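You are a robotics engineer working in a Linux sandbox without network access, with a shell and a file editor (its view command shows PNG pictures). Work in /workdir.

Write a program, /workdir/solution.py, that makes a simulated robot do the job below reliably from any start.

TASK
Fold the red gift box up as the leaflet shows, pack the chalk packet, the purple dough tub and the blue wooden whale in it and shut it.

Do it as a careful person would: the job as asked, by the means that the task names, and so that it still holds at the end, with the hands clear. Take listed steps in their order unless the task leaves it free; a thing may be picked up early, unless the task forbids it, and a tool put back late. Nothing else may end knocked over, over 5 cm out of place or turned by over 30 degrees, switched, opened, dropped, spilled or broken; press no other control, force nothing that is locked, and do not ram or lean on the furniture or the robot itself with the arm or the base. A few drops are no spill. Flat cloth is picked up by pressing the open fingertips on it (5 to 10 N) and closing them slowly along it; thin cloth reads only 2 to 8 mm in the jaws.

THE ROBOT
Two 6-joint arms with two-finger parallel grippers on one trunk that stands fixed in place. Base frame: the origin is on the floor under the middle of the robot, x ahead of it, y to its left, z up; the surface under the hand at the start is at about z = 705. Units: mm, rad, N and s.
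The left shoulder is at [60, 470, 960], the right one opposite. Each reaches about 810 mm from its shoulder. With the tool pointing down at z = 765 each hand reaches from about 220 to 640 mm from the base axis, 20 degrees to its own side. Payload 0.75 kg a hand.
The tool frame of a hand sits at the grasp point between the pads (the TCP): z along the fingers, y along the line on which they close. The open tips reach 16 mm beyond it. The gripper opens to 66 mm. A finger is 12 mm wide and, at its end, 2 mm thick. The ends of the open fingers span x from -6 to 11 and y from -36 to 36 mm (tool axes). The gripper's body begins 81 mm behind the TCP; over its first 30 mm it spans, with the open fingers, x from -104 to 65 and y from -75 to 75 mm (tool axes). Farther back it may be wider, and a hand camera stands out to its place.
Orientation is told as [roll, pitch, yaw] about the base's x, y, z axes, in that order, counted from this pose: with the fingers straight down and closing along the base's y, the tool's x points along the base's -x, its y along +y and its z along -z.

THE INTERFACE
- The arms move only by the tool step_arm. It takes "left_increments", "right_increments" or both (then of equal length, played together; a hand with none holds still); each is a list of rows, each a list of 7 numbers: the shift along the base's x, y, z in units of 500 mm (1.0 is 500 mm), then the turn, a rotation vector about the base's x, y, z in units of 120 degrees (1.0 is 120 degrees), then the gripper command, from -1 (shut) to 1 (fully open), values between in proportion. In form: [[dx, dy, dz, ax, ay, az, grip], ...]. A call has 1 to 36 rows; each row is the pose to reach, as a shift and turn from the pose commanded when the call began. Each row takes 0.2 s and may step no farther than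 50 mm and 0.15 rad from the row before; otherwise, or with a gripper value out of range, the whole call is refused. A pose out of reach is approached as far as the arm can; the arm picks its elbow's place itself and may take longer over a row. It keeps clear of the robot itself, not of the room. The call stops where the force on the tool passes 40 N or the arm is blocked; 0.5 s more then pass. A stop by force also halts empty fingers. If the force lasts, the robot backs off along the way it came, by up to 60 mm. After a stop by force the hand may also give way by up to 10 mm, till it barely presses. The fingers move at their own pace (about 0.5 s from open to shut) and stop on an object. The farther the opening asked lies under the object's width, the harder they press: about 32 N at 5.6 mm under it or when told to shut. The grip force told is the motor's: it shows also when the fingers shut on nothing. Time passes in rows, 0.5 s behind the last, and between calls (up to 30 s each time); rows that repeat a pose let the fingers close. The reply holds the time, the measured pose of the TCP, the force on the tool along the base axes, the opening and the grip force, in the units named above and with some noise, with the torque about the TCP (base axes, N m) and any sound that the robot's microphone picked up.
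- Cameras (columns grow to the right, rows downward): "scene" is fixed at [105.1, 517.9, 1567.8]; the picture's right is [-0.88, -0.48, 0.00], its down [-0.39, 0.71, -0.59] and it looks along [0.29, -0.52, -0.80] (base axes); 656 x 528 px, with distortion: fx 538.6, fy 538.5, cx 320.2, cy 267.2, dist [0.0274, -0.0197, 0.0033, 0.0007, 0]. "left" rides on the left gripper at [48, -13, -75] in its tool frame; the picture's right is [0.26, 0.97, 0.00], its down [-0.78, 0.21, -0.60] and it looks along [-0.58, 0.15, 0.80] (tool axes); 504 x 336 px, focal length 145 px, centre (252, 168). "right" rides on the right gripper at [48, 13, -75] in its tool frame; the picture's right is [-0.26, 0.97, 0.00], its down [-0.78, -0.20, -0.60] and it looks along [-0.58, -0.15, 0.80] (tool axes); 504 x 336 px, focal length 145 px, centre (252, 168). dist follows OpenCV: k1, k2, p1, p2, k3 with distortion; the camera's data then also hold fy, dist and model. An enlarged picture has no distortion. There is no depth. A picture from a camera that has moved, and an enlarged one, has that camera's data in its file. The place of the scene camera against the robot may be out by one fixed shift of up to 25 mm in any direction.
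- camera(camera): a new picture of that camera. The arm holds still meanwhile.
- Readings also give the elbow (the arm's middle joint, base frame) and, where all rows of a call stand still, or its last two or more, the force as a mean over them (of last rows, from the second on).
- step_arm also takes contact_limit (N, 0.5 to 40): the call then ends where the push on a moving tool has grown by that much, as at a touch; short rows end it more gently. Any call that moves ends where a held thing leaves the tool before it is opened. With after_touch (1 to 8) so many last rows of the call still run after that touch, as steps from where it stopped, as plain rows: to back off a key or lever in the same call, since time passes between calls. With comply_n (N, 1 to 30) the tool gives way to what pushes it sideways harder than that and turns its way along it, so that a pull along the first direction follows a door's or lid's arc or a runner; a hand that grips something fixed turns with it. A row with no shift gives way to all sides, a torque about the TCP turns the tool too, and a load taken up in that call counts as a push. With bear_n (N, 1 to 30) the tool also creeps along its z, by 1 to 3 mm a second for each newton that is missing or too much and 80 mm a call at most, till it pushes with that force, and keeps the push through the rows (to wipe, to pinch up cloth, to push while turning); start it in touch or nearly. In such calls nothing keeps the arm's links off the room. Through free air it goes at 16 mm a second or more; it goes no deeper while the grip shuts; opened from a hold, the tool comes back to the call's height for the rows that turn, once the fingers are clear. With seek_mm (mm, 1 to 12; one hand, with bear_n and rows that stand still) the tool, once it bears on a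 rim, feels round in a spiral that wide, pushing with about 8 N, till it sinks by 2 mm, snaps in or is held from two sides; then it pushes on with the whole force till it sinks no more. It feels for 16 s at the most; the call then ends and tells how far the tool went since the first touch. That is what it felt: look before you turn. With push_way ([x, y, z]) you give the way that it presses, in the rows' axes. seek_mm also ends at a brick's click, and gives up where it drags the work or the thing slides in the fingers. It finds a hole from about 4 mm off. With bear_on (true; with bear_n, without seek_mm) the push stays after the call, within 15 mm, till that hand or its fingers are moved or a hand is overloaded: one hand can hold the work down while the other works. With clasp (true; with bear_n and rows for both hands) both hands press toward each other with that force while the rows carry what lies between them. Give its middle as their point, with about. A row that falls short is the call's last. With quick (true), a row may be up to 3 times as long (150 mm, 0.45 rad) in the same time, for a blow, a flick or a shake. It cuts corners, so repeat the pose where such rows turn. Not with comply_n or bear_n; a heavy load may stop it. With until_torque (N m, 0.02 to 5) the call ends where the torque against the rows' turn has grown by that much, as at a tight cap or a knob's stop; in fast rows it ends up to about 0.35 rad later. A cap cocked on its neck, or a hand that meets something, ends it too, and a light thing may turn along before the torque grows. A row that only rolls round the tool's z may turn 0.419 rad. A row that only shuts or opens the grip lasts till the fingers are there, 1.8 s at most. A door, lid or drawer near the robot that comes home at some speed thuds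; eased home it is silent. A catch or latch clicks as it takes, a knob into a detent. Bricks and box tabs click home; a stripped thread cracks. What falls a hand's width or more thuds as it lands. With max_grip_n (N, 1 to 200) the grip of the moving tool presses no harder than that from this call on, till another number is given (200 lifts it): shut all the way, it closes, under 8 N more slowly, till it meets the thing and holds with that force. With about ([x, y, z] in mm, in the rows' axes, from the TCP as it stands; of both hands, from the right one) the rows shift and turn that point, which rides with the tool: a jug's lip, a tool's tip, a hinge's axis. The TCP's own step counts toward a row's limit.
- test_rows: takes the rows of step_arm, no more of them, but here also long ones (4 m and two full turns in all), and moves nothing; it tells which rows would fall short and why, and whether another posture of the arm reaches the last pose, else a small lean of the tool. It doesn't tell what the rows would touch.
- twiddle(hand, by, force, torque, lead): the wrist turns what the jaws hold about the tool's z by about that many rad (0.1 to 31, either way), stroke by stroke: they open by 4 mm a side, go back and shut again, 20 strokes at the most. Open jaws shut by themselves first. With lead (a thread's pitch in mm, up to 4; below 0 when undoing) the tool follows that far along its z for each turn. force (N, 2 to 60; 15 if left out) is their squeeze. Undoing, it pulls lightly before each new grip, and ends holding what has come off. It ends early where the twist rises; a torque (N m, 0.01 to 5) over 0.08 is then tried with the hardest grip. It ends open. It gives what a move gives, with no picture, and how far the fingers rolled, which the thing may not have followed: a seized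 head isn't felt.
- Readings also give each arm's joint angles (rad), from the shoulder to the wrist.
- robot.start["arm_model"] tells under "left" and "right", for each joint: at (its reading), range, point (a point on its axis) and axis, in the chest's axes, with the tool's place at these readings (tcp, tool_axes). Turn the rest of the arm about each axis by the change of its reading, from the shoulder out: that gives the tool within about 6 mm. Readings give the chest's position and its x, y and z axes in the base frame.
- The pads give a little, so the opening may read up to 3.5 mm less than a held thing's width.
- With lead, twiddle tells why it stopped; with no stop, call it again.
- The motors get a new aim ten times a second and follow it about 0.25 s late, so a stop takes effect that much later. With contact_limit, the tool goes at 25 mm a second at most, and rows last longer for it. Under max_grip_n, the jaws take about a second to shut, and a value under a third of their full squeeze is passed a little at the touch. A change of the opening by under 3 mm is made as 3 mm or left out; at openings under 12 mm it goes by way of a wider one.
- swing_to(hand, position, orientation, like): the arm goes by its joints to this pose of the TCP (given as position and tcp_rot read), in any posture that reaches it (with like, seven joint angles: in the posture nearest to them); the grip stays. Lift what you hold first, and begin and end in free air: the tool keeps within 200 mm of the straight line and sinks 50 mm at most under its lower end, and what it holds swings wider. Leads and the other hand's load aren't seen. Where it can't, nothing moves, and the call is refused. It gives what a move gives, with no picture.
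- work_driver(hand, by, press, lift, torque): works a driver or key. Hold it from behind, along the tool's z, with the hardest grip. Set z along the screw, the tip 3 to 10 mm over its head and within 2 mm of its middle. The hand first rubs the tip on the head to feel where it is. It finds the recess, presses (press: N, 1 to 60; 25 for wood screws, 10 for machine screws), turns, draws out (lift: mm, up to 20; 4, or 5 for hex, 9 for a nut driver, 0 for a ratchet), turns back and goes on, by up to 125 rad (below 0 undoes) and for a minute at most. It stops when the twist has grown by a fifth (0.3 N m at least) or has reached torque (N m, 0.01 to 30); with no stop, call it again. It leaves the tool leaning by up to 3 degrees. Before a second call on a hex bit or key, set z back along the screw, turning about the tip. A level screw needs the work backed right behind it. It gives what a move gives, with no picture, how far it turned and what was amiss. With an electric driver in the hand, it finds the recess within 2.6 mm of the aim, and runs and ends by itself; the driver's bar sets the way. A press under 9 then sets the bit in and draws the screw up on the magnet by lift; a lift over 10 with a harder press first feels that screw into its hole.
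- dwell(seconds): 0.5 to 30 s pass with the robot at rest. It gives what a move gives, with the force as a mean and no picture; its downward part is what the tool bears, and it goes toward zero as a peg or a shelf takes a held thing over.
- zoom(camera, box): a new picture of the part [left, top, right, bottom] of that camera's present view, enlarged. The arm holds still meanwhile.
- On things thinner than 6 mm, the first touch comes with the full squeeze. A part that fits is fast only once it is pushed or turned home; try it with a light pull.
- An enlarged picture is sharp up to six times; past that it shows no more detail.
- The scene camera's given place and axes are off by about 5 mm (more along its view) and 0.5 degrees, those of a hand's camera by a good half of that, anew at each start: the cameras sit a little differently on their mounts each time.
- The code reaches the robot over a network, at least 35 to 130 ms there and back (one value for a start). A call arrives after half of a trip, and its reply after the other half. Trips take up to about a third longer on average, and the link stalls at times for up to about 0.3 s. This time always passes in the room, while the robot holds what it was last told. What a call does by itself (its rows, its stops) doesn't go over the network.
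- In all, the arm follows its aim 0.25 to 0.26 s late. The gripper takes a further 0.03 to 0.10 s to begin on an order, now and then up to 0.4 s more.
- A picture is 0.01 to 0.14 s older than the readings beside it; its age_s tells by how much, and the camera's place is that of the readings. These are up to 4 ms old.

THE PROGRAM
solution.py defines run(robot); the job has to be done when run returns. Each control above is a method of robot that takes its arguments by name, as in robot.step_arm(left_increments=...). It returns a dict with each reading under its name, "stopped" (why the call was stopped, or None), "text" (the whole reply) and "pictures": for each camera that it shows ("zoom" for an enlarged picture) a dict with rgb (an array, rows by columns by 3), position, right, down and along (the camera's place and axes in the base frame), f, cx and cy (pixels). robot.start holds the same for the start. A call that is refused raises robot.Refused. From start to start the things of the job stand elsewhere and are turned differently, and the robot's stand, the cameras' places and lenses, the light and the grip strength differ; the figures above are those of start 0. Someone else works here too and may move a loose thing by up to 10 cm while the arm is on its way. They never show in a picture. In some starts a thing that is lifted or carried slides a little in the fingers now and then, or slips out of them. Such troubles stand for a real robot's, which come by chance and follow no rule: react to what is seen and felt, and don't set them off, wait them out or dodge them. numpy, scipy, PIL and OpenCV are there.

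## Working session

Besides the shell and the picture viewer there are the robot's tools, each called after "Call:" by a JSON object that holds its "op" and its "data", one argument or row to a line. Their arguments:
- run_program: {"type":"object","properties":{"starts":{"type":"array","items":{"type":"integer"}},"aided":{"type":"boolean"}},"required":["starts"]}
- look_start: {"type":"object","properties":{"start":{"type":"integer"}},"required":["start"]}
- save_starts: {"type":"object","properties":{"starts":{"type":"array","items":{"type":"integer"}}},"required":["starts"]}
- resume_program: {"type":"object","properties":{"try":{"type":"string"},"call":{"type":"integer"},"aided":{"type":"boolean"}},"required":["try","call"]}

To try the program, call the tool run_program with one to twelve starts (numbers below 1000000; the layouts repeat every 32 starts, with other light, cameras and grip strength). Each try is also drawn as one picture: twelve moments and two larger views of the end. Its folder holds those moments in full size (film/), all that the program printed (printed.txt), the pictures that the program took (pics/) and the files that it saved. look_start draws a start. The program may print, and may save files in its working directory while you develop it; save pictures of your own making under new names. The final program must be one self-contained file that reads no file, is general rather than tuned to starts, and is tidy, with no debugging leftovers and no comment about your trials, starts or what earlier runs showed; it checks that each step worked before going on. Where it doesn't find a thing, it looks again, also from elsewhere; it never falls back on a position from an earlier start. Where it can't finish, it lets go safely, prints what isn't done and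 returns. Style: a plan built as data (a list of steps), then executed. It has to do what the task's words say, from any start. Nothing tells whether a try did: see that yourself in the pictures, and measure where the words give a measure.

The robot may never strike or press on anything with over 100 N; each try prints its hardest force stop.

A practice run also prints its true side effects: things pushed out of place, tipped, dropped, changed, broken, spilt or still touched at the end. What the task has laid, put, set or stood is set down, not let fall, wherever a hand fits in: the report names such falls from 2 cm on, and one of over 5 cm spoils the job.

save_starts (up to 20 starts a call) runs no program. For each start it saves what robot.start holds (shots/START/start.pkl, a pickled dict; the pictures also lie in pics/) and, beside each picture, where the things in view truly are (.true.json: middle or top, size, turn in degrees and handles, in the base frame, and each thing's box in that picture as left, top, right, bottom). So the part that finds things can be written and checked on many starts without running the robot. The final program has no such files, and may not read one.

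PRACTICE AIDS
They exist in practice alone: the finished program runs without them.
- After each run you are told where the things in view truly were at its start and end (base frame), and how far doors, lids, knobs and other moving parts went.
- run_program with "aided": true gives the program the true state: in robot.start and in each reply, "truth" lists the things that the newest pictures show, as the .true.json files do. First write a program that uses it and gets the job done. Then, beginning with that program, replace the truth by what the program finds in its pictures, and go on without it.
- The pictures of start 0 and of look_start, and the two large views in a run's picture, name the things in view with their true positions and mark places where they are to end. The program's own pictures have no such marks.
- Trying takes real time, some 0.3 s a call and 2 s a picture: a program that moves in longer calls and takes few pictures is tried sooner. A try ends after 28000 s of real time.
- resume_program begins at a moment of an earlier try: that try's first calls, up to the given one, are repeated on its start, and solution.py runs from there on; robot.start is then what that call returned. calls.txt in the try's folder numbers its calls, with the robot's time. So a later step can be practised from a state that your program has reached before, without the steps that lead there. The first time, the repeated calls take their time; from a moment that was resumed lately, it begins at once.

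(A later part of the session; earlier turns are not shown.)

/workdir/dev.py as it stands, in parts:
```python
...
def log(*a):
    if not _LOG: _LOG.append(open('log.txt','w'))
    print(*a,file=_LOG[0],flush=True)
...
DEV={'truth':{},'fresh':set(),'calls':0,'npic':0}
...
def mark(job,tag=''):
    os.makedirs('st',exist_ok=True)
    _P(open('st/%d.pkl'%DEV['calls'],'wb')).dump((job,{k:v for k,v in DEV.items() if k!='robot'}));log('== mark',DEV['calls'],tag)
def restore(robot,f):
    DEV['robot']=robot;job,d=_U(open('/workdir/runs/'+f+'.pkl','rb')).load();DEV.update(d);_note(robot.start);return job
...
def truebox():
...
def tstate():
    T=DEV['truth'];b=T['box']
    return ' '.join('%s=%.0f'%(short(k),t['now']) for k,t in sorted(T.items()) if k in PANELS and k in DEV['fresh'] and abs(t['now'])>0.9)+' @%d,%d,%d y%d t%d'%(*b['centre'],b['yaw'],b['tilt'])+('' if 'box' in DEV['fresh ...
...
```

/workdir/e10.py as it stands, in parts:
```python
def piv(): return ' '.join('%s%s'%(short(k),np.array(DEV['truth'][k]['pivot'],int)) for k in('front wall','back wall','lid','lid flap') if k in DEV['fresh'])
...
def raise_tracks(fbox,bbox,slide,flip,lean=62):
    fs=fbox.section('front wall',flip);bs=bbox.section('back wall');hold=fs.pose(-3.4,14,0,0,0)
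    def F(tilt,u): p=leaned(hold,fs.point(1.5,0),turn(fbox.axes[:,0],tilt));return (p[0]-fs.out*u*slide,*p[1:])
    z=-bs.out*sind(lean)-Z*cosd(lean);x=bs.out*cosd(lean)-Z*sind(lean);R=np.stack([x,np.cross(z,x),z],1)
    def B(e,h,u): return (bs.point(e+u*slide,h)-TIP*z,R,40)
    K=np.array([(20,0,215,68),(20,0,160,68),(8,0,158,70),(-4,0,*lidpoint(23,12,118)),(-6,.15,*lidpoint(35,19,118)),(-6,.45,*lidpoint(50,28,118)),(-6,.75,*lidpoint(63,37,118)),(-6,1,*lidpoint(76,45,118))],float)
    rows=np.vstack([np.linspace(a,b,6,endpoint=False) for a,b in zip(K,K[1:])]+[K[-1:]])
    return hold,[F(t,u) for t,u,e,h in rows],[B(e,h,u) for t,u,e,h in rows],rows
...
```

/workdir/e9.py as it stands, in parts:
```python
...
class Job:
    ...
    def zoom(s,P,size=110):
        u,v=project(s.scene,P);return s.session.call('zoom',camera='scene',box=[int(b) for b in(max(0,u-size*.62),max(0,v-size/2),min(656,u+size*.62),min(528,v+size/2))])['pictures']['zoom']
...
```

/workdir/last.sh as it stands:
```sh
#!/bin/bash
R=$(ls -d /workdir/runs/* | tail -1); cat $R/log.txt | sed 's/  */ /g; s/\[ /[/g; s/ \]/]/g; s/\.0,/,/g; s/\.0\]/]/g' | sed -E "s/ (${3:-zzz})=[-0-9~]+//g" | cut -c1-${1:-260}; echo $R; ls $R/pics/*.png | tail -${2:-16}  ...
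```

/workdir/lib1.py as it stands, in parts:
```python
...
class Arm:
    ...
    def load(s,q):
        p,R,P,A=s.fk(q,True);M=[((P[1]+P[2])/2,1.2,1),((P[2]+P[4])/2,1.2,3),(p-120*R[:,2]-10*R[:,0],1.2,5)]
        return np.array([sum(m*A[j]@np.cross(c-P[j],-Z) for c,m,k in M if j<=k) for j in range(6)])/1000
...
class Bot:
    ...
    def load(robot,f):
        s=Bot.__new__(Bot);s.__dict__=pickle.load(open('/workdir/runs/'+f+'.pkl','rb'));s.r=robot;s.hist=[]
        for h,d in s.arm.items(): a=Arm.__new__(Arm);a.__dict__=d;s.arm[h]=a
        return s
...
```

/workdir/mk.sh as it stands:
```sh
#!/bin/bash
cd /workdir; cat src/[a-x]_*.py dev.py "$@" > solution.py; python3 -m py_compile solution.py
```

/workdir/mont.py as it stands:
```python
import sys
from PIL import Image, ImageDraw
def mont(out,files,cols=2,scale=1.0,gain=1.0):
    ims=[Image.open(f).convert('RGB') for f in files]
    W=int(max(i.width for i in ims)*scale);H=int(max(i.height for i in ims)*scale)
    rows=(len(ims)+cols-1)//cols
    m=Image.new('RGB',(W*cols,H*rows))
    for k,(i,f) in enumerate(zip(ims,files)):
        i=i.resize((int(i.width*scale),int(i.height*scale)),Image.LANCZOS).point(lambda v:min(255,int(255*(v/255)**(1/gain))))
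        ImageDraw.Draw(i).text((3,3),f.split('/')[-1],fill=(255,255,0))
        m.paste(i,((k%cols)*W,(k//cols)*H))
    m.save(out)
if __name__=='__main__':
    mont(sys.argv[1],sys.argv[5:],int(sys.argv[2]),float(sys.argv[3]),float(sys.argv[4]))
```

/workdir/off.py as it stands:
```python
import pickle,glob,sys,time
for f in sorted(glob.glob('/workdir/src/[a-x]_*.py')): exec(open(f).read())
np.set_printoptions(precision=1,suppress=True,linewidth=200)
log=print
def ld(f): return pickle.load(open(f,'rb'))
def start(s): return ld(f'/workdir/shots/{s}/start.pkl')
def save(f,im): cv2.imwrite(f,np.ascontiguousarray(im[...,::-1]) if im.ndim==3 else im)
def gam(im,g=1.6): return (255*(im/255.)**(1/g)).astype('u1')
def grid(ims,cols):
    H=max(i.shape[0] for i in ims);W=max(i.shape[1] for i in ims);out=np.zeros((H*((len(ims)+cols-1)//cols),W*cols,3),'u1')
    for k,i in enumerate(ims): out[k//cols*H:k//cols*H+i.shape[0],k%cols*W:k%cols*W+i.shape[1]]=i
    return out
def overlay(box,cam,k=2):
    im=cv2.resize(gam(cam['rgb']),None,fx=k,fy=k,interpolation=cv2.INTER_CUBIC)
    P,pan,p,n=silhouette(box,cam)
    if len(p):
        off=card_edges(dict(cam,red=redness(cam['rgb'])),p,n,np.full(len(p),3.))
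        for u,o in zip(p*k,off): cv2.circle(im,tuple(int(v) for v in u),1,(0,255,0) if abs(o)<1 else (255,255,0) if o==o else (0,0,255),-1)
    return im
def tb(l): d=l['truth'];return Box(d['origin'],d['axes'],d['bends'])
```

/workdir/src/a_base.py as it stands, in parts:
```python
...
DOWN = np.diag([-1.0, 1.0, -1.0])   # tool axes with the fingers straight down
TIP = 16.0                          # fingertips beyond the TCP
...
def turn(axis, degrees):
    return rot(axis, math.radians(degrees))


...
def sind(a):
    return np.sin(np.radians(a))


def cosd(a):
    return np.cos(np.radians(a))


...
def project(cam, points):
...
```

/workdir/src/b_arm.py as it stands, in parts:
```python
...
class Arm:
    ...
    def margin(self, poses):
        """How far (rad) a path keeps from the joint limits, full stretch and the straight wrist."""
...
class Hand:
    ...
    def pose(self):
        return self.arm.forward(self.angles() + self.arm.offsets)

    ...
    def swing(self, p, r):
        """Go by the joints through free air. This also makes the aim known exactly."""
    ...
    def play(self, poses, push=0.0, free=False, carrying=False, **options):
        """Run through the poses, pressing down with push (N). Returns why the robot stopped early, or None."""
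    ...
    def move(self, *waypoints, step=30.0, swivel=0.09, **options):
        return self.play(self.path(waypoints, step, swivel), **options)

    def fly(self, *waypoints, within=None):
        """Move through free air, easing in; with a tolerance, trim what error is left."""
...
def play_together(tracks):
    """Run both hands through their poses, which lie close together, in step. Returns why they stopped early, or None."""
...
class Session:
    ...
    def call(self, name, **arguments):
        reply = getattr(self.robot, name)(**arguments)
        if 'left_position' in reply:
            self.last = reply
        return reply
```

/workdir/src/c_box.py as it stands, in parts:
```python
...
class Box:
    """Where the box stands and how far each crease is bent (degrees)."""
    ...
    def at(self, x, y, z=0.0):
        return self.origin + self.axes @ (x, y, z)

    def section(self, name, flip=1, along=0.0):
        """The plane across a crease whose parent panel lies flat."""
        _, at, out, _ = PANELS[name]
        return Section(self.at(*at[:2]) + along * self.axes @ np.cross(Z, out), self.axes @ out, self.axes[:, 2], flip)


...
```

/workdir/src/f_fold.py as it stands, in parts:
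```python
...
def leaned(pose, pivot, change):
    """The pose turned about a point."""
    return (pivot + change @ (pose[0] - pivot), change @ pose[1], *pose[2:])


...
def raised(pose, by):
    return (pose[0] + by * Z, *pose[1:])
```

Call:
{"op": "resume_program", "data": {
  "try": "055_start21",
  "call": 451,
  "aided": true
}}

```text
start 21: the program ran to its end; ended at 1252 s after 26 calls; force stops 0; side effects: none; picture: runs/057_start21/film.png
truly, at the start (base frame, mm): red gift box middle [464.0, 389.0, 706.0], turned 176.0 degrees; chalk packet middle [569.0, -102.0, 720.0], turned -81.0 degrees; red gift box inside top [464.0, 388.0, 708.0], turned 176.0 degrees; purple dough tub middle [484.0, -118.0, 725.0], turned -86.0 degrees; blue wooden whale middle [400.0, -109.0, 720.0], turned -94.0 degrees; tray of presents middle [483.0, -108.0, 712.0], turned -86.0 degrees; red gift box lid middle [451.0, 191.0, 706.0], turned to 0.0 degrees (shut 90.0, open 0.0); red gift box right lid wing middle [344.0, 195.0, 706.0], turned to 0.0 degrees (shut 90.0, open 0.0); red gift box back wall middle [457.0, 287.0, 706.0], turned to -0.0 degrees (shut 90.0, open 0.0); red gift box lid flap middle [444.0, 98.0, 706.0], turned to 0.0 degrees (shut 90.0, open 0.0); red gift box right back ear middle [341.0, 296.0, 706.0], turned to 0.0 degrees (shut 90.0, open 0.0); red gift box left lid wing middle [557.0, 180.0, 706.0], turned to 0.0 degrees (shut 90.0, open 0.0); red gift box left back ear middle [574.0, 280.0, 706.0], turned to 0.0 degrees (shut 90.0, open 0.0); red gift box right side middle [348.0, 397.0, 706.0], turned to 0.0 degrees (shut 90.0, open 0.0); middle birch drawer middle [481.0, -178.0, 591.0], slid to 0.0 (shut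 0.0, open 304.0); blue cylinder block middle [708.0, -93.0, 724.0], turned -73.0 degrees
truly, at the end (base frame, mm): red gift box middle [413.0, 288.0, 706.0], turned -179.0 degrees; chalk packet middle [569.0, -102.0, 720.0], turned -81.0 degrees; red gift box inside top [413.0, 286.0, 708.0], turned -179.0 degrees; purple dough tub middle [484.0, -118.0, 725.0], turned -86.0 degrees; blue wooden whale middle [400.0, -109.0, 720.0], turned -94.0 degrees; red gift box left back ear middle [478.0, 221.0, 732.0], turned to 98.6 degrees (shut 90.0, open 0.0); red gift box back wall middle [416.0, 186.0, 706.0], turned to 0.0 degrees (shut 90.0, open 0.0); red gift box right back ear middle [351.0, 211.0, 732.0], turned to 84.8 degrees (shut 90.0, open 0.0); red gift box left lid wing middle [503.0, 88.0, 726.0], turned to 95.5 degrees (shut 90.0, open 0.0); red gift box lid middle [418.0, 89.0, 706.0], turned to -0.0 degrees (shut 90.0, open 0.0); red gift box left side middle [505.0, 290.0, 732.0], turned to 89.2 degrees (shut 90.0, open 0.0); red gift box right lid wing middle [334.0, 84.0, 726.0], turned to 98.0 degrees (shut 90.0, open 0.0); red gift box right side middle [321.0, 286.0, 732.0], turned to 89.2 degrees (shut 90.0, open 0.0); red gift box lid flap middle [420.0, 20.0, 727.0], turned to 96.3 degrees (shut 90.0, open 0.0); red gift box wall top middle [411.0, 362.0, 758.0], turned to 90.0 degrees (shut 90.0, open 0.0); red gift box front wall middle [411.0, 365.0, 732.0], turned to 89.4 degrees (shut 90.0, open 0.0)
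truly, parts that move: red gift box lid turns from 90 (shut) to 0 (open) degrees: 0 at the start, 0 to 0.2 on the way, -0 at the end; red gift box right lid wing turns from 90 (shut) to 0 (open) degrees: 0 at the start, 0 to 98.1 on the way, 98 at the end; red gift box back wall turns from 90 (shut) to 0 (open) degrees: -0 at the start, -0.3 to -0 on the way, 0 at the end; red gift box lid flap turns from 90 (shut) to 0 (open) degrees: 0 at the start, 0 to 96.3 on the way, 96.3 at the end; red gift box right back ear turns from 90 (shut) to 0 (open) degrees: 0 at the start, 0 to 142.2 on the way, 84.8 at the end; red gift box left lid wing turns from 90 (shut) to 0 (open) degrees: 0 at the start, 0 to 95.6 on the way, 95.5 at the end; red gift box left back ear turns from 90 (shut) to 0 (open) degrees: 0 at the start, 0 to 164.5 on the way, 98.6 at the end; red gift box right side turns from 90 (shut) to 0 (open) degrees: 0 at the start, 0 to 89.2 on the way, 89.2 at the end
```

```bash
cd /workdir; ./last.sh 260 1 'lfe|rfe|llw|rlw|lf'; python3 mont.py v/m.png 4 0.55 0.7 $(ls -d runs/*|tail -1)/pics/*zoom.png
```

```text
look 455 0.51 [13.9 4.8 -2.3] 0.2 | iw=89 lbe=68 ls=89 rbe=75 rs=89 wt=90 @402,283,707 y-179 t0
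 tuck right back ear margin 0.50
 F [-3. 4. 17.]
 end t1163 459 [381. 202.1 710.] g 55.2 0.1 F [-0. -1. 14.] fw=89 iw=89 lbe=68 ls=89 rbe=140 rs=89 wt=90 @402,282,706 y-179 t0
[2.6 -1.8 3.6]
iw=89 lbe=68 ls=89 rbe=85 rs=89 wt=90 @400,285,706 y179 t0
look 467 0.50 [13.2 1.8 -2.8] -0.2 | fw=89 lbe=68 ls=89 rbe=85 rs=89 wt=90 @400,285,706 y179 t0
 tuck left back ear margin 0.42
 F [-0. 2. 13.]
 end t1215 473 [456.6 208.8 711.] g 58.8 0.1 F [0. 1. 13.] fw=89 lbe=164 ls=89 rbe=85 rs=89 wt=90 @402,284,706 y180 t0
[5.7 0.9 4.2]
fw=89 lbe=99 ls=89 rbe=85 rs=89 wt=90 @413,288,706 y-179 t0
== mark 477 tucked
/workdir/runs/057_start21
552_zoom 
```

View /workdir/v/m.png

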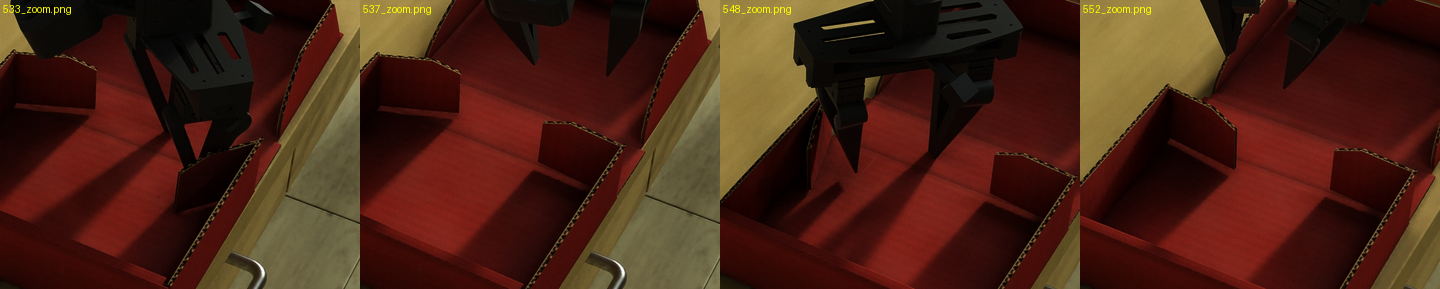

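```bash
cd /workdir; cat > r.py <<'E'
def run(robot):
    s=restore(robot,'057_start21/st/477');L,R=s.left,s.right;S=120
    T=truebox();s.box=Box(T.origin+(13,-1,0),T.axes,T.bends);s.rbox=Box(T.origin+(10,-2,0),T.axes,T.bends)
    flip=max((1,-1),key=lambda f:L.arm.margin(raise_tracks(s.box,s.rbox,S,f)[1]))
    hold,F,B,rows=raise_tracks(s.box,s.rbox,S,flip);log('F',L.arm.margin(F),np.array([R.arm.margin([b]) for b in B[::6]])*10)
    fo=s.box.section('front wall').out;bo=-fo;P=s.box.at(0,100,70)
    L.swing(hold[0]+110*Z,hold[1]);L.fly((hold[0]+60*Z,hold[1],36),(hold[0],),within=1.5)
    L.move((None,None,0),(None,),(None,),max_grip_n=25);log(L.gap,L.squeeze)
    R.swing(B[0][0]+bo*20+110*Z,B[0][1]);R.fly((B[0][0]+bo*20+50*Z,B[0][1],40),(B[0][0]+bo*10,))
    L.play([(*leaned(hold,s.box.at(0,-78),turn(s.box.axes[:,0],t))[:2],0) for t in np.linspace(0,20,8)]+F[:1])
    for a,b in((0,19),(19,25),(25,31),(31,37),(37,43)):
        play_together({L:F[a:b]+F[b-1:b],R:B[a:b]+B[b-1:b]})
        s.zoom(P,260);log(DEV['calls'],rows[b-1],L.pose()[0]-F[b-1][0],R.pose()[0]-B[b-1][0],L.gap,tstate(),piv())
    mark(s,'raised');s.session.call('dwell',seconds=30)
    R.play(B[:17:-2]);R.move((R.goal[0]+bo*80,));s.zoom(P,260);log(tstate())
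    L.move((F[-1][0],F[-1][1],0));L.move((None,None,36),(None,));L.move(raised(L.goal,80));s.zoom(P,260);log(tstate());mark(s,'free')
E
./mk.sh e9.py e10.py r.py
```

```text
(no output)
```

Call:
{"op": "resume_program", "data": {
  "try": "057_start21",
  "call": 477,
  "aided": true
}}

```text
start 21: the program ran to its end; ended at 1316 s after 24 calls; force stops 0; side effects: none; picture: runs/058_start21/film.png
truly, at the start (base frame, mm): red gift box middle [464.0, 389.0, 706.0], turned 176.0 degrees; chalk packet middle [569.0, -102.0, 720.0], turned -81.0 degrees; red gift box inside top [464.0, 388.0, 708.0], turned 176.0 degrees; purple dough tub middle [484.0, -118.0, 725.0], turned -86.0 degrees; blue wooden whale middle [400.0, -109.0, 720.0], turned -94.0 degrees; tray of presents middle [483.0, -108.0, 712.0], turned -86.0 degrees; red gift box lid middle [451.0, 191.0, 706.0], turned to 0.0 degrees (shut 90.0, open 0.0); red gift box right lid wing middle [344.0, 195.0, 706.0], turned to 0.0 degrees (shut 90.0, open 0.0); red gift box back wall middle [457.0, 287.0, 706.0], turned to -0.0 degrees (shut 90.0, open 0.0); red gift box lid flap middle [444.0, 98.0, 706.0], turned to 0.0 degrees (shut 90.0, open 0.0); red gift box right back ear middle [341.0, 296.0, 706.0], turned to 0.0 degrees (shut 90.0, open 0.0); red gift box left lid wing middle [557.0, 180.0, 706.0], turned to 0.0 degrees (shut 90.0, open 0.0); red gift box left back ear middle [574.0, 280.0, 706.0], turned to 0.0 degrees (shut 90.0, open 0.0); red gift box right side middle [348.0, 397.0, 706.0], turned to 0.0 degrees (shut 90.0, open 0.0); middle birch drawer middle [481.0, -178.0, 591.0], slid to 0.0 (shut 0.0, open 304.0); blue cylinder block middle [708.0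, -93.0, 724.0], turned -73.0 degrees
truly, at the end (base frame, mm): red gift box middle [416.0, 167.0, 706.0], turned -178.0 degrees; red gift box inside top [416.0, 165.0, 708.0], turned -178.0 degrees; red gift box lid middle [422.0, 16.0, 803.0], turned to 13.2 degrees (shut 90.0, open 0.0); red gift box wall top middle [413.0, 240.0, 758.0], turned to 89.1 degrees (shut 90.0, open 0.0); red gift box inner wall middle [413.0, 236.0, 733.0], turned to 90.1 degrees (shut 90.0, open 0.0); red gift box front wall middle [413.0, 243.0, 732.0], turned to 89.4 degrees (shut 90.0, open 0.0); red gift box lid flap middle [422.0, -2.0, 873.0], turned to 96.2 degrees (shut 90.0, open 0.0); red gift box right lid wing middle [337.0, 28.0, 816.0], turned to 98.0 degrees (shut 90.0, open 0.0); red gift box left lid wing middle [506.0, 34.0, 816.0], turned to 95.5 degrees (shut 90.0, open 0.0); red gift box back wall middle [420.0, 72.0, 725.0], turned to 44.9 degrees (shut 90.0, open 0.0); tray of presents middle [483.0, -108.0, 712.0], turned -86.0 degrees; red gift box right side middle [324.0, 163.0, 732.0], turned to 89.3 degrees (shut 90.0, open 0.0); red gift box left side middle [508.0, 170.0, 732.0], turned to 89.3 degrees (shut 90.0, open 0.0); red gift box right back ear middle [356.0, 89.0, 732.0], turned to 86.0 degrees (shut 90.0, open 0.0); red gift box left back ear middle [482.0, 100.0, 732.0], turned to 98.4 degrees (shut 90.0, open 0.0); left birch drawer middle [481.0, 244.0, 591.0], slid to 0.0 (shut 0.0, open 304.0)
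truly, parts that move: red gift box lid turns from 90 (shut) to 0 (open) degrees: 0 at the start, -0.2 to 28.8 on the way, 13.2 at the end; red gift box right lid wing turns from 90 (shut) to 0 (open) degrees: 0 at the start, 0 to 98.1 on the way, 98 at the end; red gift box back wall turns from 90 (shut) to 0 (open) degrees: -0 at the start, -0.3 to 90.5 on the way, 44.9 at the end; red gift box lid flap turns from 90 (shut) to 0 (open) degrees: 0 at the start, 0 to 96.3 on the way, 96.2 at the end; red gift box right back ear turns from 90 (shut) to 0 (open) degrees: 0 at the start, 0 to 142.2 on the way, 86 at the end; red gift box left lid wing turns from 90 (shut) to 0 (open) degrees: 0 at the start, 0 to 95.6 on the way, 95.5 at the end; red gift box left back ear turns from 90 (shut) to 0 (open) degrees: 0 at the start, 0 to 164.5 on the way, 98.4 at the end; red gift box right side turns from 90 (shut) to 0 (open) degrees: 0 at the start, 0 to 89.3 on the way, 89.3 at the end
```

```bash
cd /workdir; ./last.sh 260 1 'lfe|rfe|ls|rs|wt|iw|fw|llw|rlw'; python3 mont.py v/m.png 4 0.55 0.7 $(ls -d runs/*|tail -1)/pics/*zoom.png
```

```text
F 0.5133215227640957 [3.3 2.5 2.5 2.7 3.2 3.5 3.1 2.3]
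8.4 23.0
485 [-4. 0. 144.5 87.9] [0.5 1.2 0.8] [-0.7 -2.8 -9.7] 8.7 bw=22 lbe=98 l=12 lf=96 @413,288,707 y-178 t1 fw[411 364 708] bw[415 211 707] l[417 164 725] lf[421 45 805]
487 [-6. 0.1 112.3 125.3] [0.4 2.8 0.4] [1.3 -2.4 -8.3] 9.0 bw=37 lbe=98 l=12 lf=96 @414,271,707 y-178 t0 fw[411 347 707] bw[417 194 706] l[419 153 737] lf[423 60 845]
489 [-6. 0.5 58.8 155.7] [-0.3 2.4 0.1] [2.3 -2.7 -9.7] 9.0 bw=60 lbe=98 l=11 lf=96 @414,234,707 y-178 t0 fw[411 311 707] bw[417 158 707] l[418 132 751] lf[419 87 887]
491 [-6. 0.8 4.1 163.4] [-0.1 2.3 -0.] [1.6 -0.7 -2.7] 9.0 bw=84 lbe=98 l=10 lf=96 @415,198,707 y-178 t0 fw[412 275 707] bw[418 121 707] l[418 116 758] lf[419 124 900]
493 [-6. 1. -47.2 152.9] [0.3 4.3 -0.5] [4.4 -2.7 -3.] 9.0 bw=90 lbe=98 l=27 lf=96 @416,170,707 y-178 t0 fw[414 247 707] bw[419 93 706] l[419 94 757] lf[417 159 885]
== mark 493 raised
bw=45 l=13 lf=96 @417,167,706 y-178 t0
bw=45 l=13 lf=96 @416,167,706 y-178 t0
== mark 501 free
/workdir/runs/058_start21
578_zoom 
```

View /workdir/v/m.png

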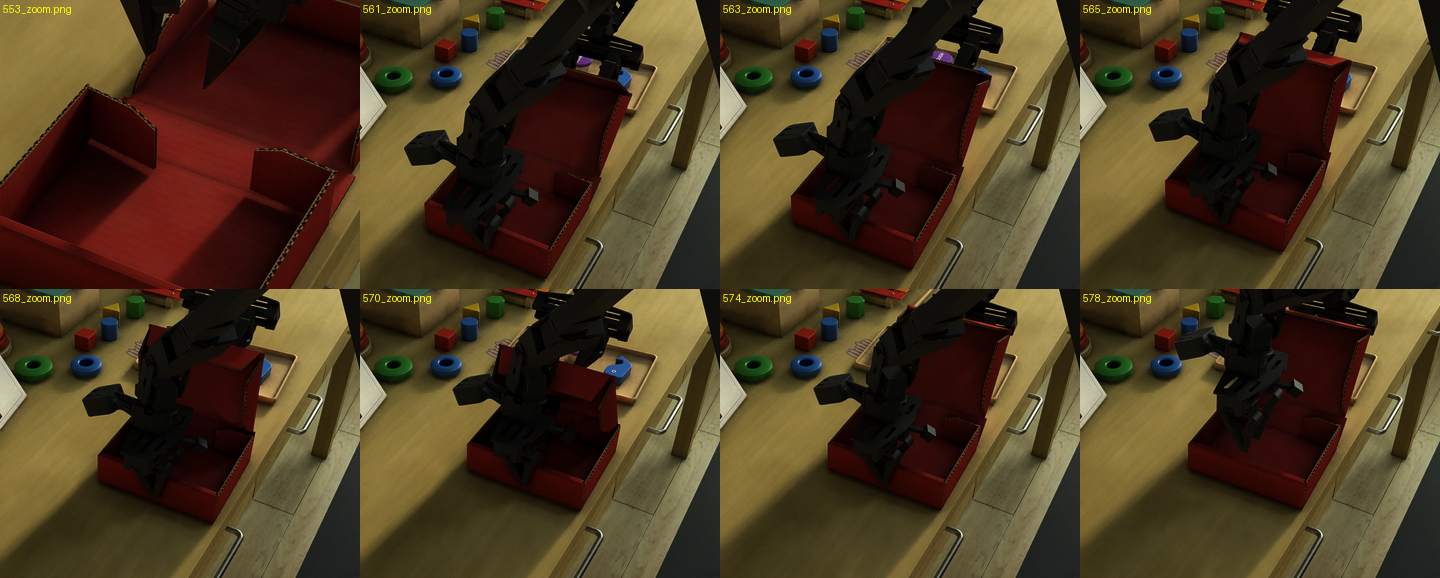

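```bash
cd /workdir; cat lay.py | head -20; cat > t.py <<'E'
import json,glob,numpy as np
for s in range(32):
    T={}
    for f in glob.glob(f'shots/{s}/pics/*.true.json'):
        for t in json.load(open(f))['things']: T[t['name']]=t
    b=T.get('red gift box');tr=T.get('tray of presents');dr=[t for k,t in T.items() if 'drawer' in k and 'handles' in t]
    o=f'{s:2d} '+('box %d,%d y%d'%(*b['centre'][:2],b['yaw']) if b else 'nobox')
    if tr:
        a=np.radians(tr['yaw']);ym=tr['centre'][1]+abs(80*np.sin(a))+abs(135*np.cos(a));xm=tr['centre'][0]-abs(80*np.cos(a))-abs(135*np.sin(a))
        o+=' tray %d,%d y%d ymax %d xmin %d'%(*tr['centre'][:2],tr['yaw'],ym,xm)
    if dr: o+=' handle %d'%dr[0]['handles'][0][0]
    for k in('chalk packet','purple dough tub','blue wooden whale'):
        if k in T: o+=' %s %d,%d/%d'%(k[0],*T[k]['centre'][:2],T[k]['yaw'])
    print(o)
E
python3 t.py
```

```text
from off import *
import json
def things(s):
    T={}
    for f in sorted(glob.glob(f'/workdir/shots/{s}/pics/*.true.json')):
        for t in json.load(open(f))['things']: T[t['name']]=t
    return T
if __name__=='__main__':
  for s in range(32):
    T=things(s);b=T['red gift box'];tr=T['tray of presents'];R=turn(Z,tr['yaw'])
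    C=np.array([np.array(tr['centre'])+R@[a*tr['size'][0]/2,c*tr['size'][1]/2,0] for a in(1,-1) for c in(1,-1)])
    lf=T.get('gift box leaflet')
    P=[T.get(k) for k in('chalk packet','purple dough tub','blue wooden whale')]
    dr=[t for k,t in T.items() if 'drawer' in k]
    print(s,'box %d,%d/%d'%(*b['centre'][:2],b['yaw']),'tray %d,%d/%d ymax %d'%(*tr['centre'][:2],tr['yaw'],C[:,1].max()),'leaf',lf and '%d,%d'%tuple(lf['centre'][:2]),' '.join('%d,%d'%tuple(p['centre'][:2]) if p else '-' for p in P),'dL',*[int(np.hypot(p['centre'][0]-60,p['centre'][1]-470)) for p in P if p])
 0 box 416,193 y176 tray 390,-270 y-90 ymax -190 xmin 255 c 476,-270/-85 p 390,-280/-90 b 307,-265/-98
 1 box 394,283 y177 tray 385,-172 y-96 ymax -78 xmin 242 c 470,-182/-91 p 384,-182/-96 b 303,-158/-104
 2 box 489,360 y161 tray 487,-94 y-97 ymax 1 xmin 343 c 572,-105/-92 p 486,-104/-97 b 405,-79/-105
 3 box 451,280 y149 tray 440,-172 y-98 ymax -73 xmin 295 c 526,-184/-93 p 439,-181/-98 b 359,-154/-106
 4 box 451,312 y-17 tray 510,-127 y-91 ymax -44 xmin 373 c 596,-128/-86 p 510,-137/-91 b 427,-120/-99
 5 box 451,171 y-174 tray 387,-254 y-91 ymax -171 xmin 250 c 473,-256/-86 p 387,-264/-91 b 304,-248/-99
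 6 box 481,361 y-170 tray 485,-77 y-99 ymax 23 xmin 339 c 570,-90/-94 p 483,-87/-99 b 403,-59/-107
 7 box 395,219 y160 tray 382,-218 y-99 ymax -117 xmin 236 c 467,-232/-94 p 381,-228/-99 b 301,-200/-107
 8 box 410,224 y-16 tray 438,-101 y-91 ymax -18 xmin 301 c 524,-102/-86 p 438,-111/-91 b 355,-95/-99
 9 box 371,198 y179 tray 390,-278 y-90 ymax -198 xmin 255 c 476,-278/-85 p 390,-288/-90 b 307,-273/-98
10 box 314,355 y-158 tray 327,-48 y98 ymax 50 xmin 182 c 242,-60/103 p 326,-38/98 b 411,-42/90
11 box 391,165 y178 tray 433,-272 y-92 ymax -187 xmin 295 c 519,-275/-87 p 432,-282/-92 b 350,-264/-100
12 box 436,268 y-7 tray 487,-120 y107 ymax -4 xmin 334 c 405,-145/112 p 484,-110/107 b 568,-100/99
13 box 520,326 y168 tray 532,-121 y-93 ymax -34 xmin 392 c 618,-125/-88 p 531,-131/-93 b 449,-111/-101
14 box 320,302 y-171 tray 338,-125 y-84 ymax -31 xmin 195 c 424,-116/-79 p 339,-135/-84 b 255,-128/-92
15 box 504,239 y153 tray 488,-162 y-82 ymax -63 xmin 343 handle 300 c 573,-151/-77 p 489,-172/-82 b 405,-168/-90
16 box 382,343 y172 tray 403,-136 y-95 ymax -44 xmin 261 c 489,-144/-90 p 402,-146/-95 b 321,-124/-103
17 box 443,235 y165 tray 490,-170 y-90 ymax -89 xmin 355 c 576,-170/-85 p 490,-180/-90 b 407,-165/-98
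18 box 308,161 y-148 tray 320,-281 y-108 ymax -163 xmin 166 c 402,-308/-103 p 317,-291/-108 b 242,-250/-116
19 box 471,308 y158 tray 440,-114 y-91 ymax -31 xmin 303 c 526,-116/-86 p 440,-124/-91 b 357,-108/-99
20 box 357,278 y28 tray 390,-120 y-90 ymax -39 xmin 255 c 476,-120/-85 p 390,-130/-90 b 307,-115/-98
21 box 464,389 y176 tray 483,-108 y-86 ymax -18 xmin 342 handle 300 c 569,-102/-81 p 484,-118/-86 b 400,-109/-94
22 box 469,274 y5 tray 455,-124 y-154 ymax 32 xmin 323 c 493,-201/-149 p 446,-128/-154 b 422,-47/-162
23 box 340,249 y6 tray 384,-85 y-89 ymax -2 xmin 247 c 470,-84/-84 p 384,-95/-89 b 301,-81/-97
24 box 343,344 y-177 tray 382,-64 y-95 ymax 27 xmin 240 c 468,-71/-90 p 382,-74/-95 b 300,-51/-103
25 box 456,179 y-180 tray 403,-233 y-95 ymax -141 xmin 261 c 489,-240/-90 p 402,-243/-95 b 320,-221/-103
26 box 367,186 y141 tray 390,-220 y-90 ymax -140 xmin 255 c 476,-220/-85 p 390,-230/-90 b 307,-215/-98
27 box 463,394 y-179 tray 436,-94 y-99 ymax 6 xmin 290 c 521,-107/-94 p 435,-104/-99 b 355,-77/-107
28 box 315,407 y-150 tray 339,-64 y-92 ymax 20 xmin 201 c 425,-67/-87 p 338,-74/-92 b 256,-56/-100
29 box 504,307 y-6 tray 414,-169 y-72 ymax -51 xmin 260 handle 250 c 495,-142/-67 p 417,-179/-72 b 333,-190/-80
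30 box 366,238 y145 tray 389,-179 y-88 ymax -94 xmin 251 c 475,-177/-83 p 389,-189/-88 b 306,-177/-96
31 box 483,209 y161 c 576,-220/-85 p 490,-230/-90 b 407,-215/-98
```

```bash
cd /workdir; cat > t.py <<'E'
from off import *
from lay import things
ims=[]
for s in (4,8,10,12,13,14,18,20,22,23,26,28,29,15,7,24):
    st=start(s);c=st['pictures']['scene'];k=2.5
    xs,ys=np.meshgrid(np.arange(950,80,-k),np.arange(780,-450,-k),indexing='ij')
    uv=project(c,np.stack([xs,ys,np.full_like(xs,705)],-1)).astype('f4')
    im=gam(cv2.remap(c['rgb'],uv[...,0]-.5,uv[...,1]-.5,cv2.INTER_LINEAR),1.3)
    for x in range(200,900,200): cv2.line(im,(0,int((950-x)/k)),(8,int((950-x)/k)),(255,255,0));cv2.putText(im,str(x),(9,int((950-x)/k)+3),0,.35,(255,255,0))
    for y in range(-400,800,200): cv2.line(im,(int((780-y)/k),0),(int((780-y)/k),8),(255,255,0));cv2.putText(im,str(y),(int((780-y)/k)-9,18),0,.35,(255,255,0))
    cv2.putText(im,str(s),(460,340),0,.6,(0,255,0),2);ims.append(im)
save('v/m.png',grid(ims,4))
E
python3 t.py
```

```text
(no output)
```

View /workdir/v/m.png

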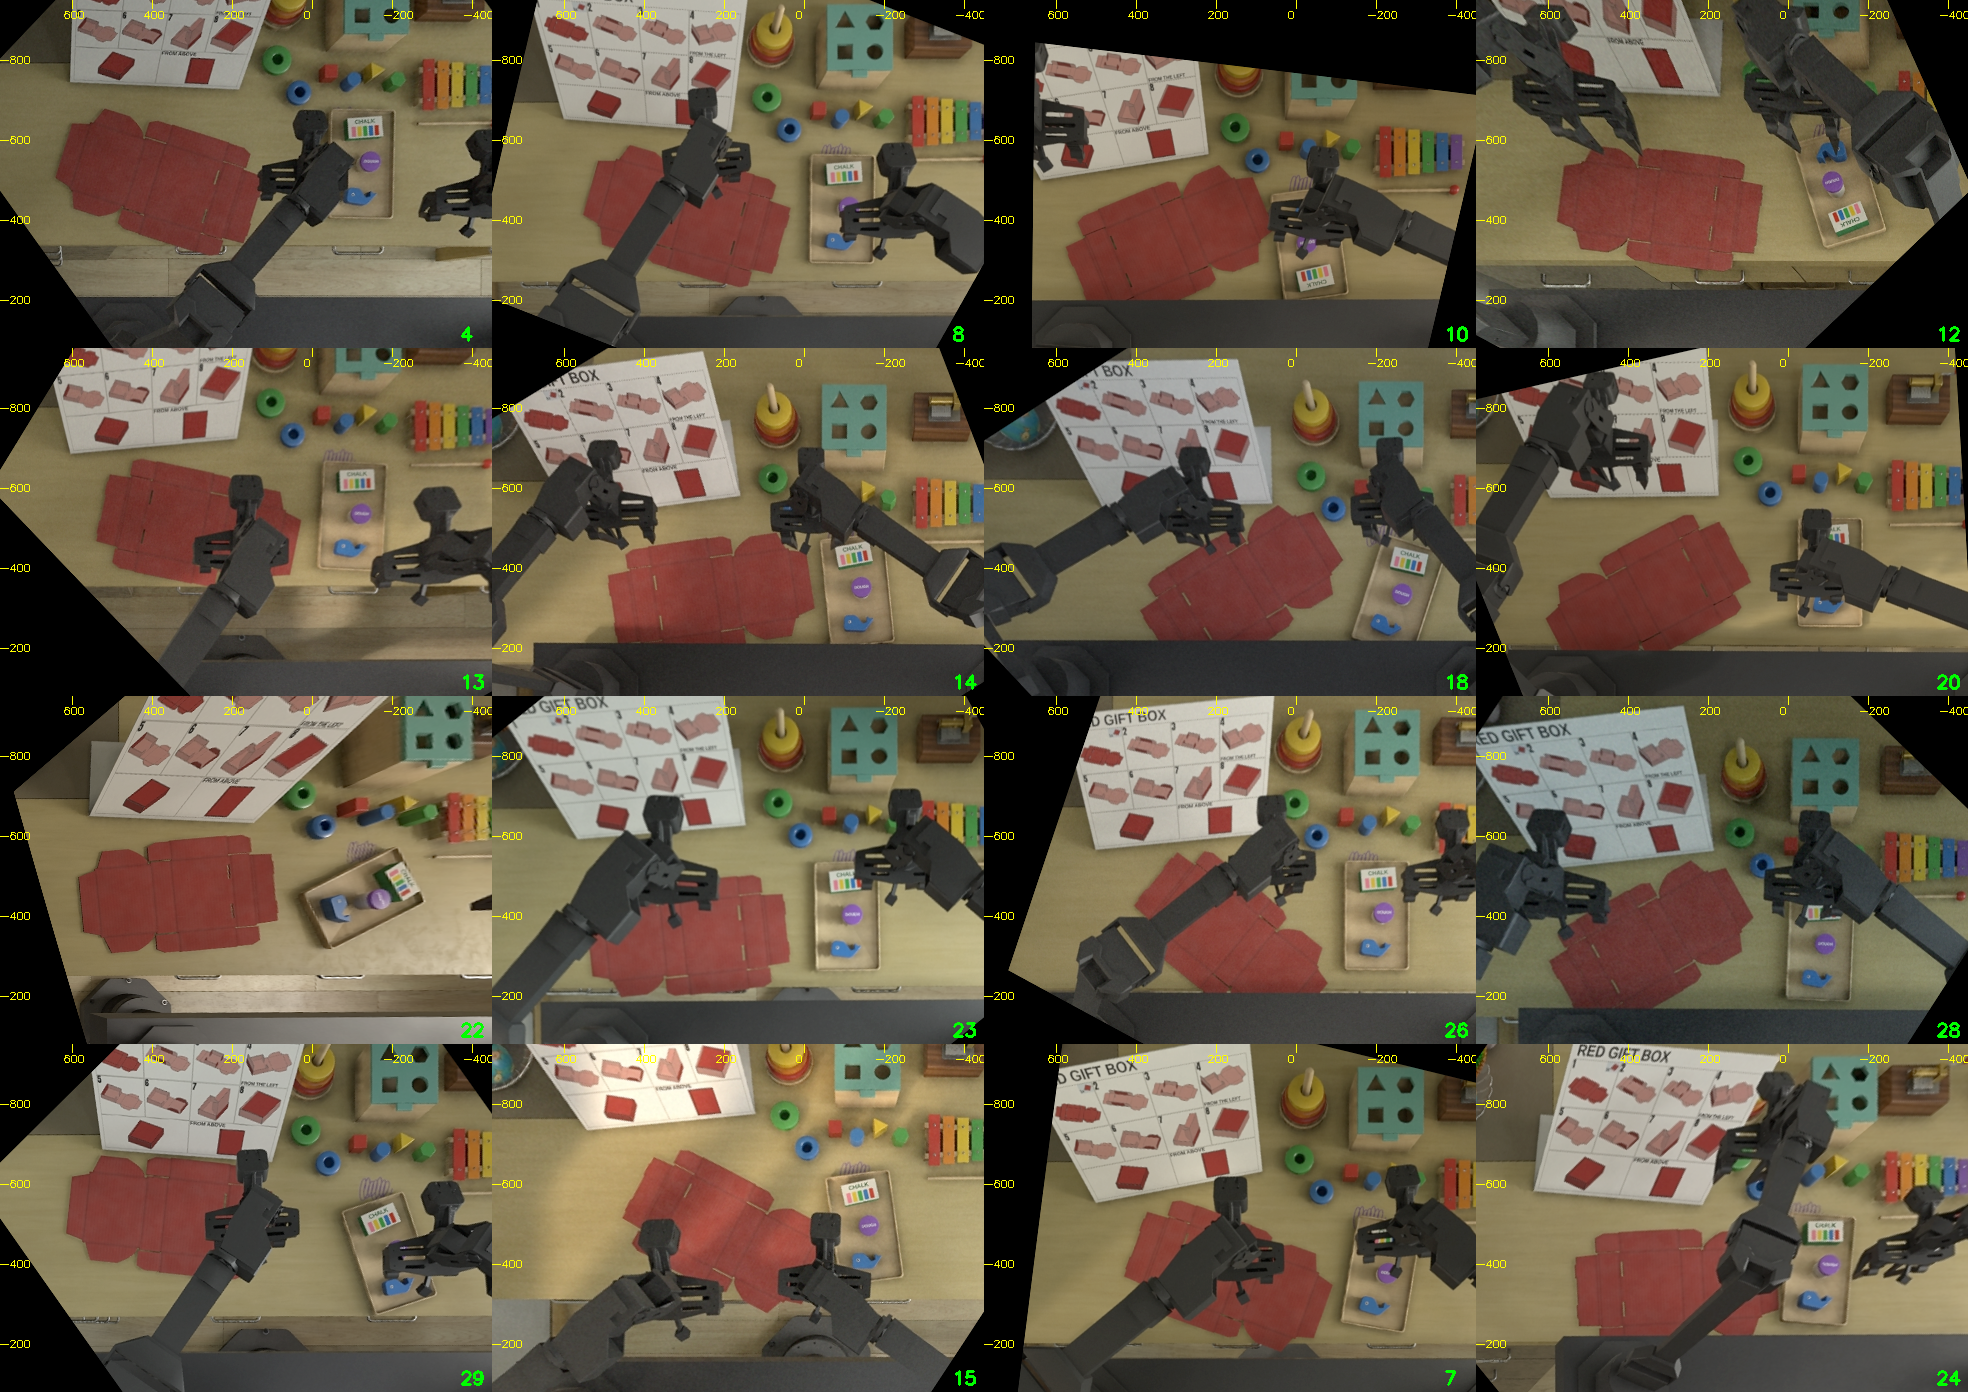

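```bash
cd /workdir; cat >> e10.py <<'E'
def hold_pose(c,long,lean,gap):
    z=-Z*cosd(lean)-long*sind(lean);x=long*cosd(lean)-Z*sind(lean)
    return c-TIP*z,np.stack([x,np.cross(z,x),z],1),gap
def dirv(a): return np.array([cosd(a),sind(a),0])
def pick(h,c,long,lean,w,f):
    P=hold_pose(c,long,lean,min(66,w+18));log(' pick margin %.2f'%h.arm.margin([P]))
    h.swing(P[0]+90*Z,P[1]);h.fly(raised(P,45),P,within=1.5);h.move((None,None,0),(None,),(None,),(None,),max_grip_n=f);log(' grip',h.gap,h.squeeze)
def put(h,c,long,lean,w,up):
    P=hold_pose(c,long,lean,0);log(' put margin %.2f'%h.arm.margin([P]))
    st=h.move(raised(h.goal,up),(np.r_[P[0][:2],h.goal[0][2]+up],P[1]),raised(P,4),carrying=True);log(st,h.gap,h.pose()[0]-h.goal[0])
    h.move(raised(P,-1.5),(None,),step=2);h.move((None,None,w+7),(None,),(None,));h.move(raised(h.goal,75))
def thing(k): return DEV['truth'][k]
E
cat > r.py <<'E'
def run(robot):
    s=restore(robot,'058_start21/st/501');L,R=s.left,s.right
    R.swing(np.array([330,-300,1000.]),DOWN)
    T=truebox();s.box=Box(T.origin+(13,-1,0),T.axes,T.bends);to=Box([425,350,705],turn(Z,180),T.bends)
    P=[b.section('right side',1,0).pose(0,25,0,g,0) for b,g in((s.box,40),(to,0))];P=[(p+30*Y,r,g) for p,r,g in P];log(P[0][1][:,0],L.arm.margin(P))
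    L.swing(P[0][0]+110*Z,P[0][1]);L.fly(raised(P[0],50),P[0],within=1.5);L.move((None,None,0),(None,),(None,),max_grip_n=20)
    L.move(raised((*P[0][:2],0),1.5),raised(P[1],1.5),(None,),step=15,swivel=.05);L.move((None,None,40),(None,),raised((*P[1][:2],40),60));s.box=to
    spot=np.array([385,35,705.])
    for k,w,hh,(x,y,a) in(('chalk packet',50,8,(-39,0,-90)),('purple dough tub',49,12,(38,36,-90)),('blue wooden whale',38,8,(40,-24,180))):
        L.swing(np.array([300,400,1000.]),DOWN);s.zoom(np.array([450,-100,705]),200)
        t=thing(k);c=np.array([*t['centre'][:2],710+hh])+(8,0,0);long=dirv(t['yaw'])
        pick(R,c,long,20,w,10);put(R,spot+hh*Z+(8,0,0),-Y,20,w,22);R.swing(np.array([330,-300,1000.]),DOWN)
        s.zoom(spot,120);t=thing(k);log(t)
        pick(L,np.array([*t['centre'][:2],705+hh])+(11,0,0),-dirv(t['yaw']),20,w,10)
        L.move(raised(L.goal,20),(L.goal[0]+(-150,60,20),),(L.goal[0]+(-150,130,62),),carrying=True) if 0 else None
        L.move(raised(L.goal,20),(np.array([275,60,760.]),),(np.array([275,300,795.]),),carrying=True)
        put(L,s.box.at(x,y,3+hh),s.box.axes@dirv(a),20,w,0);s.zoom(s.box.origin,200);log(thing(k),tstate())
    L.swing(np.array([300,500,1000.]),DOWN);s.zoom(s.box.origin,200);mark(s,'packed')
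E
./mk.sh e9.py e10.py r.py
```

```text
(no output)
```

Call:
{"op": "resume_program", "data": {
  "try": "058_start21",
  "call": 501,
  "aided": true
}}

```text
start 21: the program ran to its end; ended at 1439 s after 76 calls; force stops 8, the hardest at 50 N; side effects: gift tray was pushed out of place; picture: runs/059_start21/film.png
truly, at the start (base frame, mm): red gift box middle [464.0, 389.0, 706.0], turned 176.0 degrees; chalk packet middle [569.0, -102.0, 720.0], turned -81.0 degrees; red gift box inside top [464.0, 388.0, 708.0], turned 176.0 degrees; purple dough tub middle [484.0, -118.0, 725.0], turned -86.0 degrees; blue wooden whale middle [400.0, -109.0, 720.0], turned -94.0 degrees; tray of presents middle [483.0, -108.0, 712.0], turned -86.0 degrees; red gift box lid middle [451.0, 191.0, 706.0], turned to 0.0 degrees (shut 90.0, open 0.0); red gift box right lid wing middle [344.0, 195.0, 706.0], turned to 0.0 degrees (shut 90.0, open 0.0); red gift box back wall middle [457.0, 287.0, 706.0], turned to -0.0 degrees (shut 90.0, open 0.0); red gift box lid flap middle [444.0, 98.0, 706.0], turned to 0.0 degrees (shut 90.0, open 0.0); red gift box right back ear middle [341.0, 296.0, 706.0], turned to 0.0 degrees (shut 90.0, open 0.0); red gift box left lid wing middle [557.0, 180.0, 706.0], turned to 0.0 degrees (shut 90.0, open 0.0); red gift box left back ear middle [574.0, 280.0, 706.0], turned to 0.0 degrees (shut 90.0, open 0.0); red gift box right side middle [348.0, 397.0, 706.0], turned to 0.0 degrees (shut 90.0, open 0.0); middle birch drawer middle [481.0, -178.0, 591.0], slid to 0.0 (shut 0.0, open 304.0); blue cylinder block middle [708.0, -93.0, 724.0], turned -73.0 degrees
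truly, at the end (base frame, mm): red gift box middle [563.0, 624.0, 706.0], turned 172.0 degrees; chalk packet middle [451.0, 352.0, 715.0], turned -90.0 degrees; red gift box inside top [563.0, 622.0, 708.0], turned 172.0 degrees; purple dough tub middle [372.0, 312.0, 728.0], turned -89.0 degrees; blue wooden whale middle [373.0, 376.0, 715.0], turned 179.0 degrees; red gift box right lid wing middle [458.0, 486.0, 807.0], turned to 97.9 degrees (shut 90.0, open 0.0); red gift box lid flap middle [536.0, 433.0, 858.0], turned to 97.1 degrees (shut 90.0, open 0.0); red gift box lid middle [540.0, 462.0, 792.0], turned to 11.8 degrees (shut 90.0, open 0.0); red gift box right back ear middle [490.0, 558.0, 732.0], turned to 85.1 degrees (shut 90.0, open 0.0); red gift box right side middle [473.0, 637.0, 732.0], turned to 89.3 degrees (shut 90.0, open 0.0); red gift box back wall middle [549.0, 528.0, 722.0], turned to 37.5 degrees (shut 90.0, open 0.0); red gift box left lid wing middle [626.0, 462.0, 807.0], turned to 95.4 degrees (shut 90.0, open 0.0); red gift box right front ear middle [512.0, 706.0, 732.0], turned to 89.6 degrees (shut 90.0, open 0.0); glockenspiel mallet middle [612.0, -370.0, 713.0], turned -90.0 degrees; red gift box wall top middle [574.0, 697.0, 758.0], turned to 89.1 degrees (shut 90.0, open 0.0); red gift box left back ear middle [616.0, 546.0, 732.0], turned to 97.7 degrees (shut 90.0, open 0.0)
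truly, parts that move: red gift box lid turns from 90 (shut) to 0 (open) degrees: 0 at the start, -0.2 to 28.8 on the way, 11.8 at the end; red gift box right lid wing turns from 90 (shut) to 0 (open) degrees: 0 at the start, 0 to 98 on the way, 97.9 at the end; red gift box back wall turns from 90 (shut) to 0 (open) degrees: -0 at the start, -0 to 90.5 on the way, 37.5 at the end; red gift box lid flap turns from 90 (shut) to 0 (open) degrees: 0 at the start, 0 to 108.6 on the way, 97.1 at the end; red gift box right back ear turns from 90 (shut) to 0 (open) degrees: 0 at the start, 0 to 90.1 on the way, 85.1 at the end; red gift box left lid wing turns from 90 (shut) to 0 (open) degrees: 0 at the start, 0 to 95.5 on the way, 95.4 at the end; red gift box left back ear turns from 90 (shut) to 0 (open) degrees: 0 at the start, 0 to 98.6 on the way, 97.7 at the end; red gift box right side turns from 90 (shut) to 0 (open) degrees: 0 at the start, 0 to 89.3 on the way, 89.3 at the end
```

```bash
cd /workdir; ./last.sh 200 1 'lfe|rfe|ls|rs|wt|iw|fw|llw|rlw'; python3 mont.py v/m.png 5 0.45 0.7 $(ls -d runs/*|tail -1)/pics/*zoom.png
```

```text
[0. -1. 0.] 0.6203895695916595
 pick margin -0.23
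 call 513 step_arm None ['right hand out of reach, approached as far as the arm can: row 2 (row 2: joint 2 at its end (1 is at the shoulder); short by 10.0 mm and 0.0 rad)']
 call 514 step_arm None ['right hand out of reach, approached as far as the arm can: row 2 (row 2: joint 2 at its end (1 is at the shoulder); short by 25.0 mm and 0.017 rad)']
 call 515 step_arm None ['right hand out of reach, approached as far as the arm can: row 1 (row 1: joint 2 at its end (1 is at the shoulder); short by 9.0 mm and 0.017 rad)']
 grip 49.6 9.4
 put margin 0.20
None 49.6 [-0.2 -18.5 23.1]
{'name': 'chalk packet', 'centre': [391, 17, 725], 'size': [85, 50, 20], 'yaw': -89, 'tilt': 6, 'foot_top_z': [710, 739]}
 pick margin 0.31
 grip 49.6 8.0
 put margin 0.56
 call 527 step_arm None ['the left wrist leant on something, up to 7 N']
None 49.6 [0. 0. -0.3]
{'name': 'chalk packet', 'centre': [451, 352, 715], 'size': [85, 50, 20], 'yaw': -90, 'tilt': 0, 'foot_top_z': [705, 725]} bw=38 lbe=98 l=12 lf=97 rbe=85 @563,624,706 y172 t0
 pick margin 0.30
 call 535 step_arm row 6 (right hand): passed its limit at 40 N []
 grip 45.4 4.3
 put margin 0.21
 call 537 step_arm row 14 (right hand): passed its limit at 43 N []
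stopped in row 14 (right hand): the force on the tool passed its limit at 43 N (the readings are from after the stop); the commanded pose is now the measured one 30.0 [0. 0. 0.]
 call 538 step_arm row 5 (right hand): passed its limit at 40 N []
 call 539 step_arm row 4 (right hand): passed its limit at 42 N []
{'name': 'purple dough tub', 'centre': [362, 3, 733], 'size': [49, 49, 30], 'yaw': -55, 'tilt': 81, 'foot_top_z': [703, 763]}
 pick margin 0.38
 grip 42.0 0.0
 put margin 0.69
None 30.8 [-1.8 0.9 -0.9]
{'name': 'purple dough tub', 'centre': [372, 312, 728], 'size': [49, 49, 30], 'yaw': -89, 'tilt': 81, 'foot_top_z': [698, 758]} bw=38 lbe=98 l=12 lf=97 rbe=85 @563,624,706 y172 t0
 pick margin 0.22
 call 557 step_arm row 7 (right hand): passed its limit at 42 N []
 grip 46.2 8.1
 put margin 0.20
 call 559 step_arm row 2 (right hand): passed its limit at 40 N []
stopped in row 2 (right hand): the force on the tool passed its limit at 40 N (the readings are from after the stop); the commanded pose is now the measured one 51.0 [0. 0. 0.]
 call 560 step_arm row 4 (right hand): passed its limit at 45 N []
 call 561 step_arm row 4 (right hand): passed its limit at 50 N []
{'name': 'blue wooden whale', 'centre': [353, 83, 720], 'size': [71, 38, 20], 'yaw': -149, 'tilt': 0, 'foot_top_z': [710, 730]}
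 pick margin 0.32
 grip 37.5 3.3
 put margin 0.12
None 36.7 [-1.1 2.8 -0.3]
{'name': 'blue wooden whale', 'centre': [373, 376, 715], 'size': [71, 38, 20], 'yaw': 179, 'tilt': 0, 'foot_top_z': [705, 725]} bw=38 lbe=98 l=12 lf=97 rbe=85 @563,624,706 y172 t0
== mark 577 packed
/workdir/runs/059_start21
657_zoom 
```

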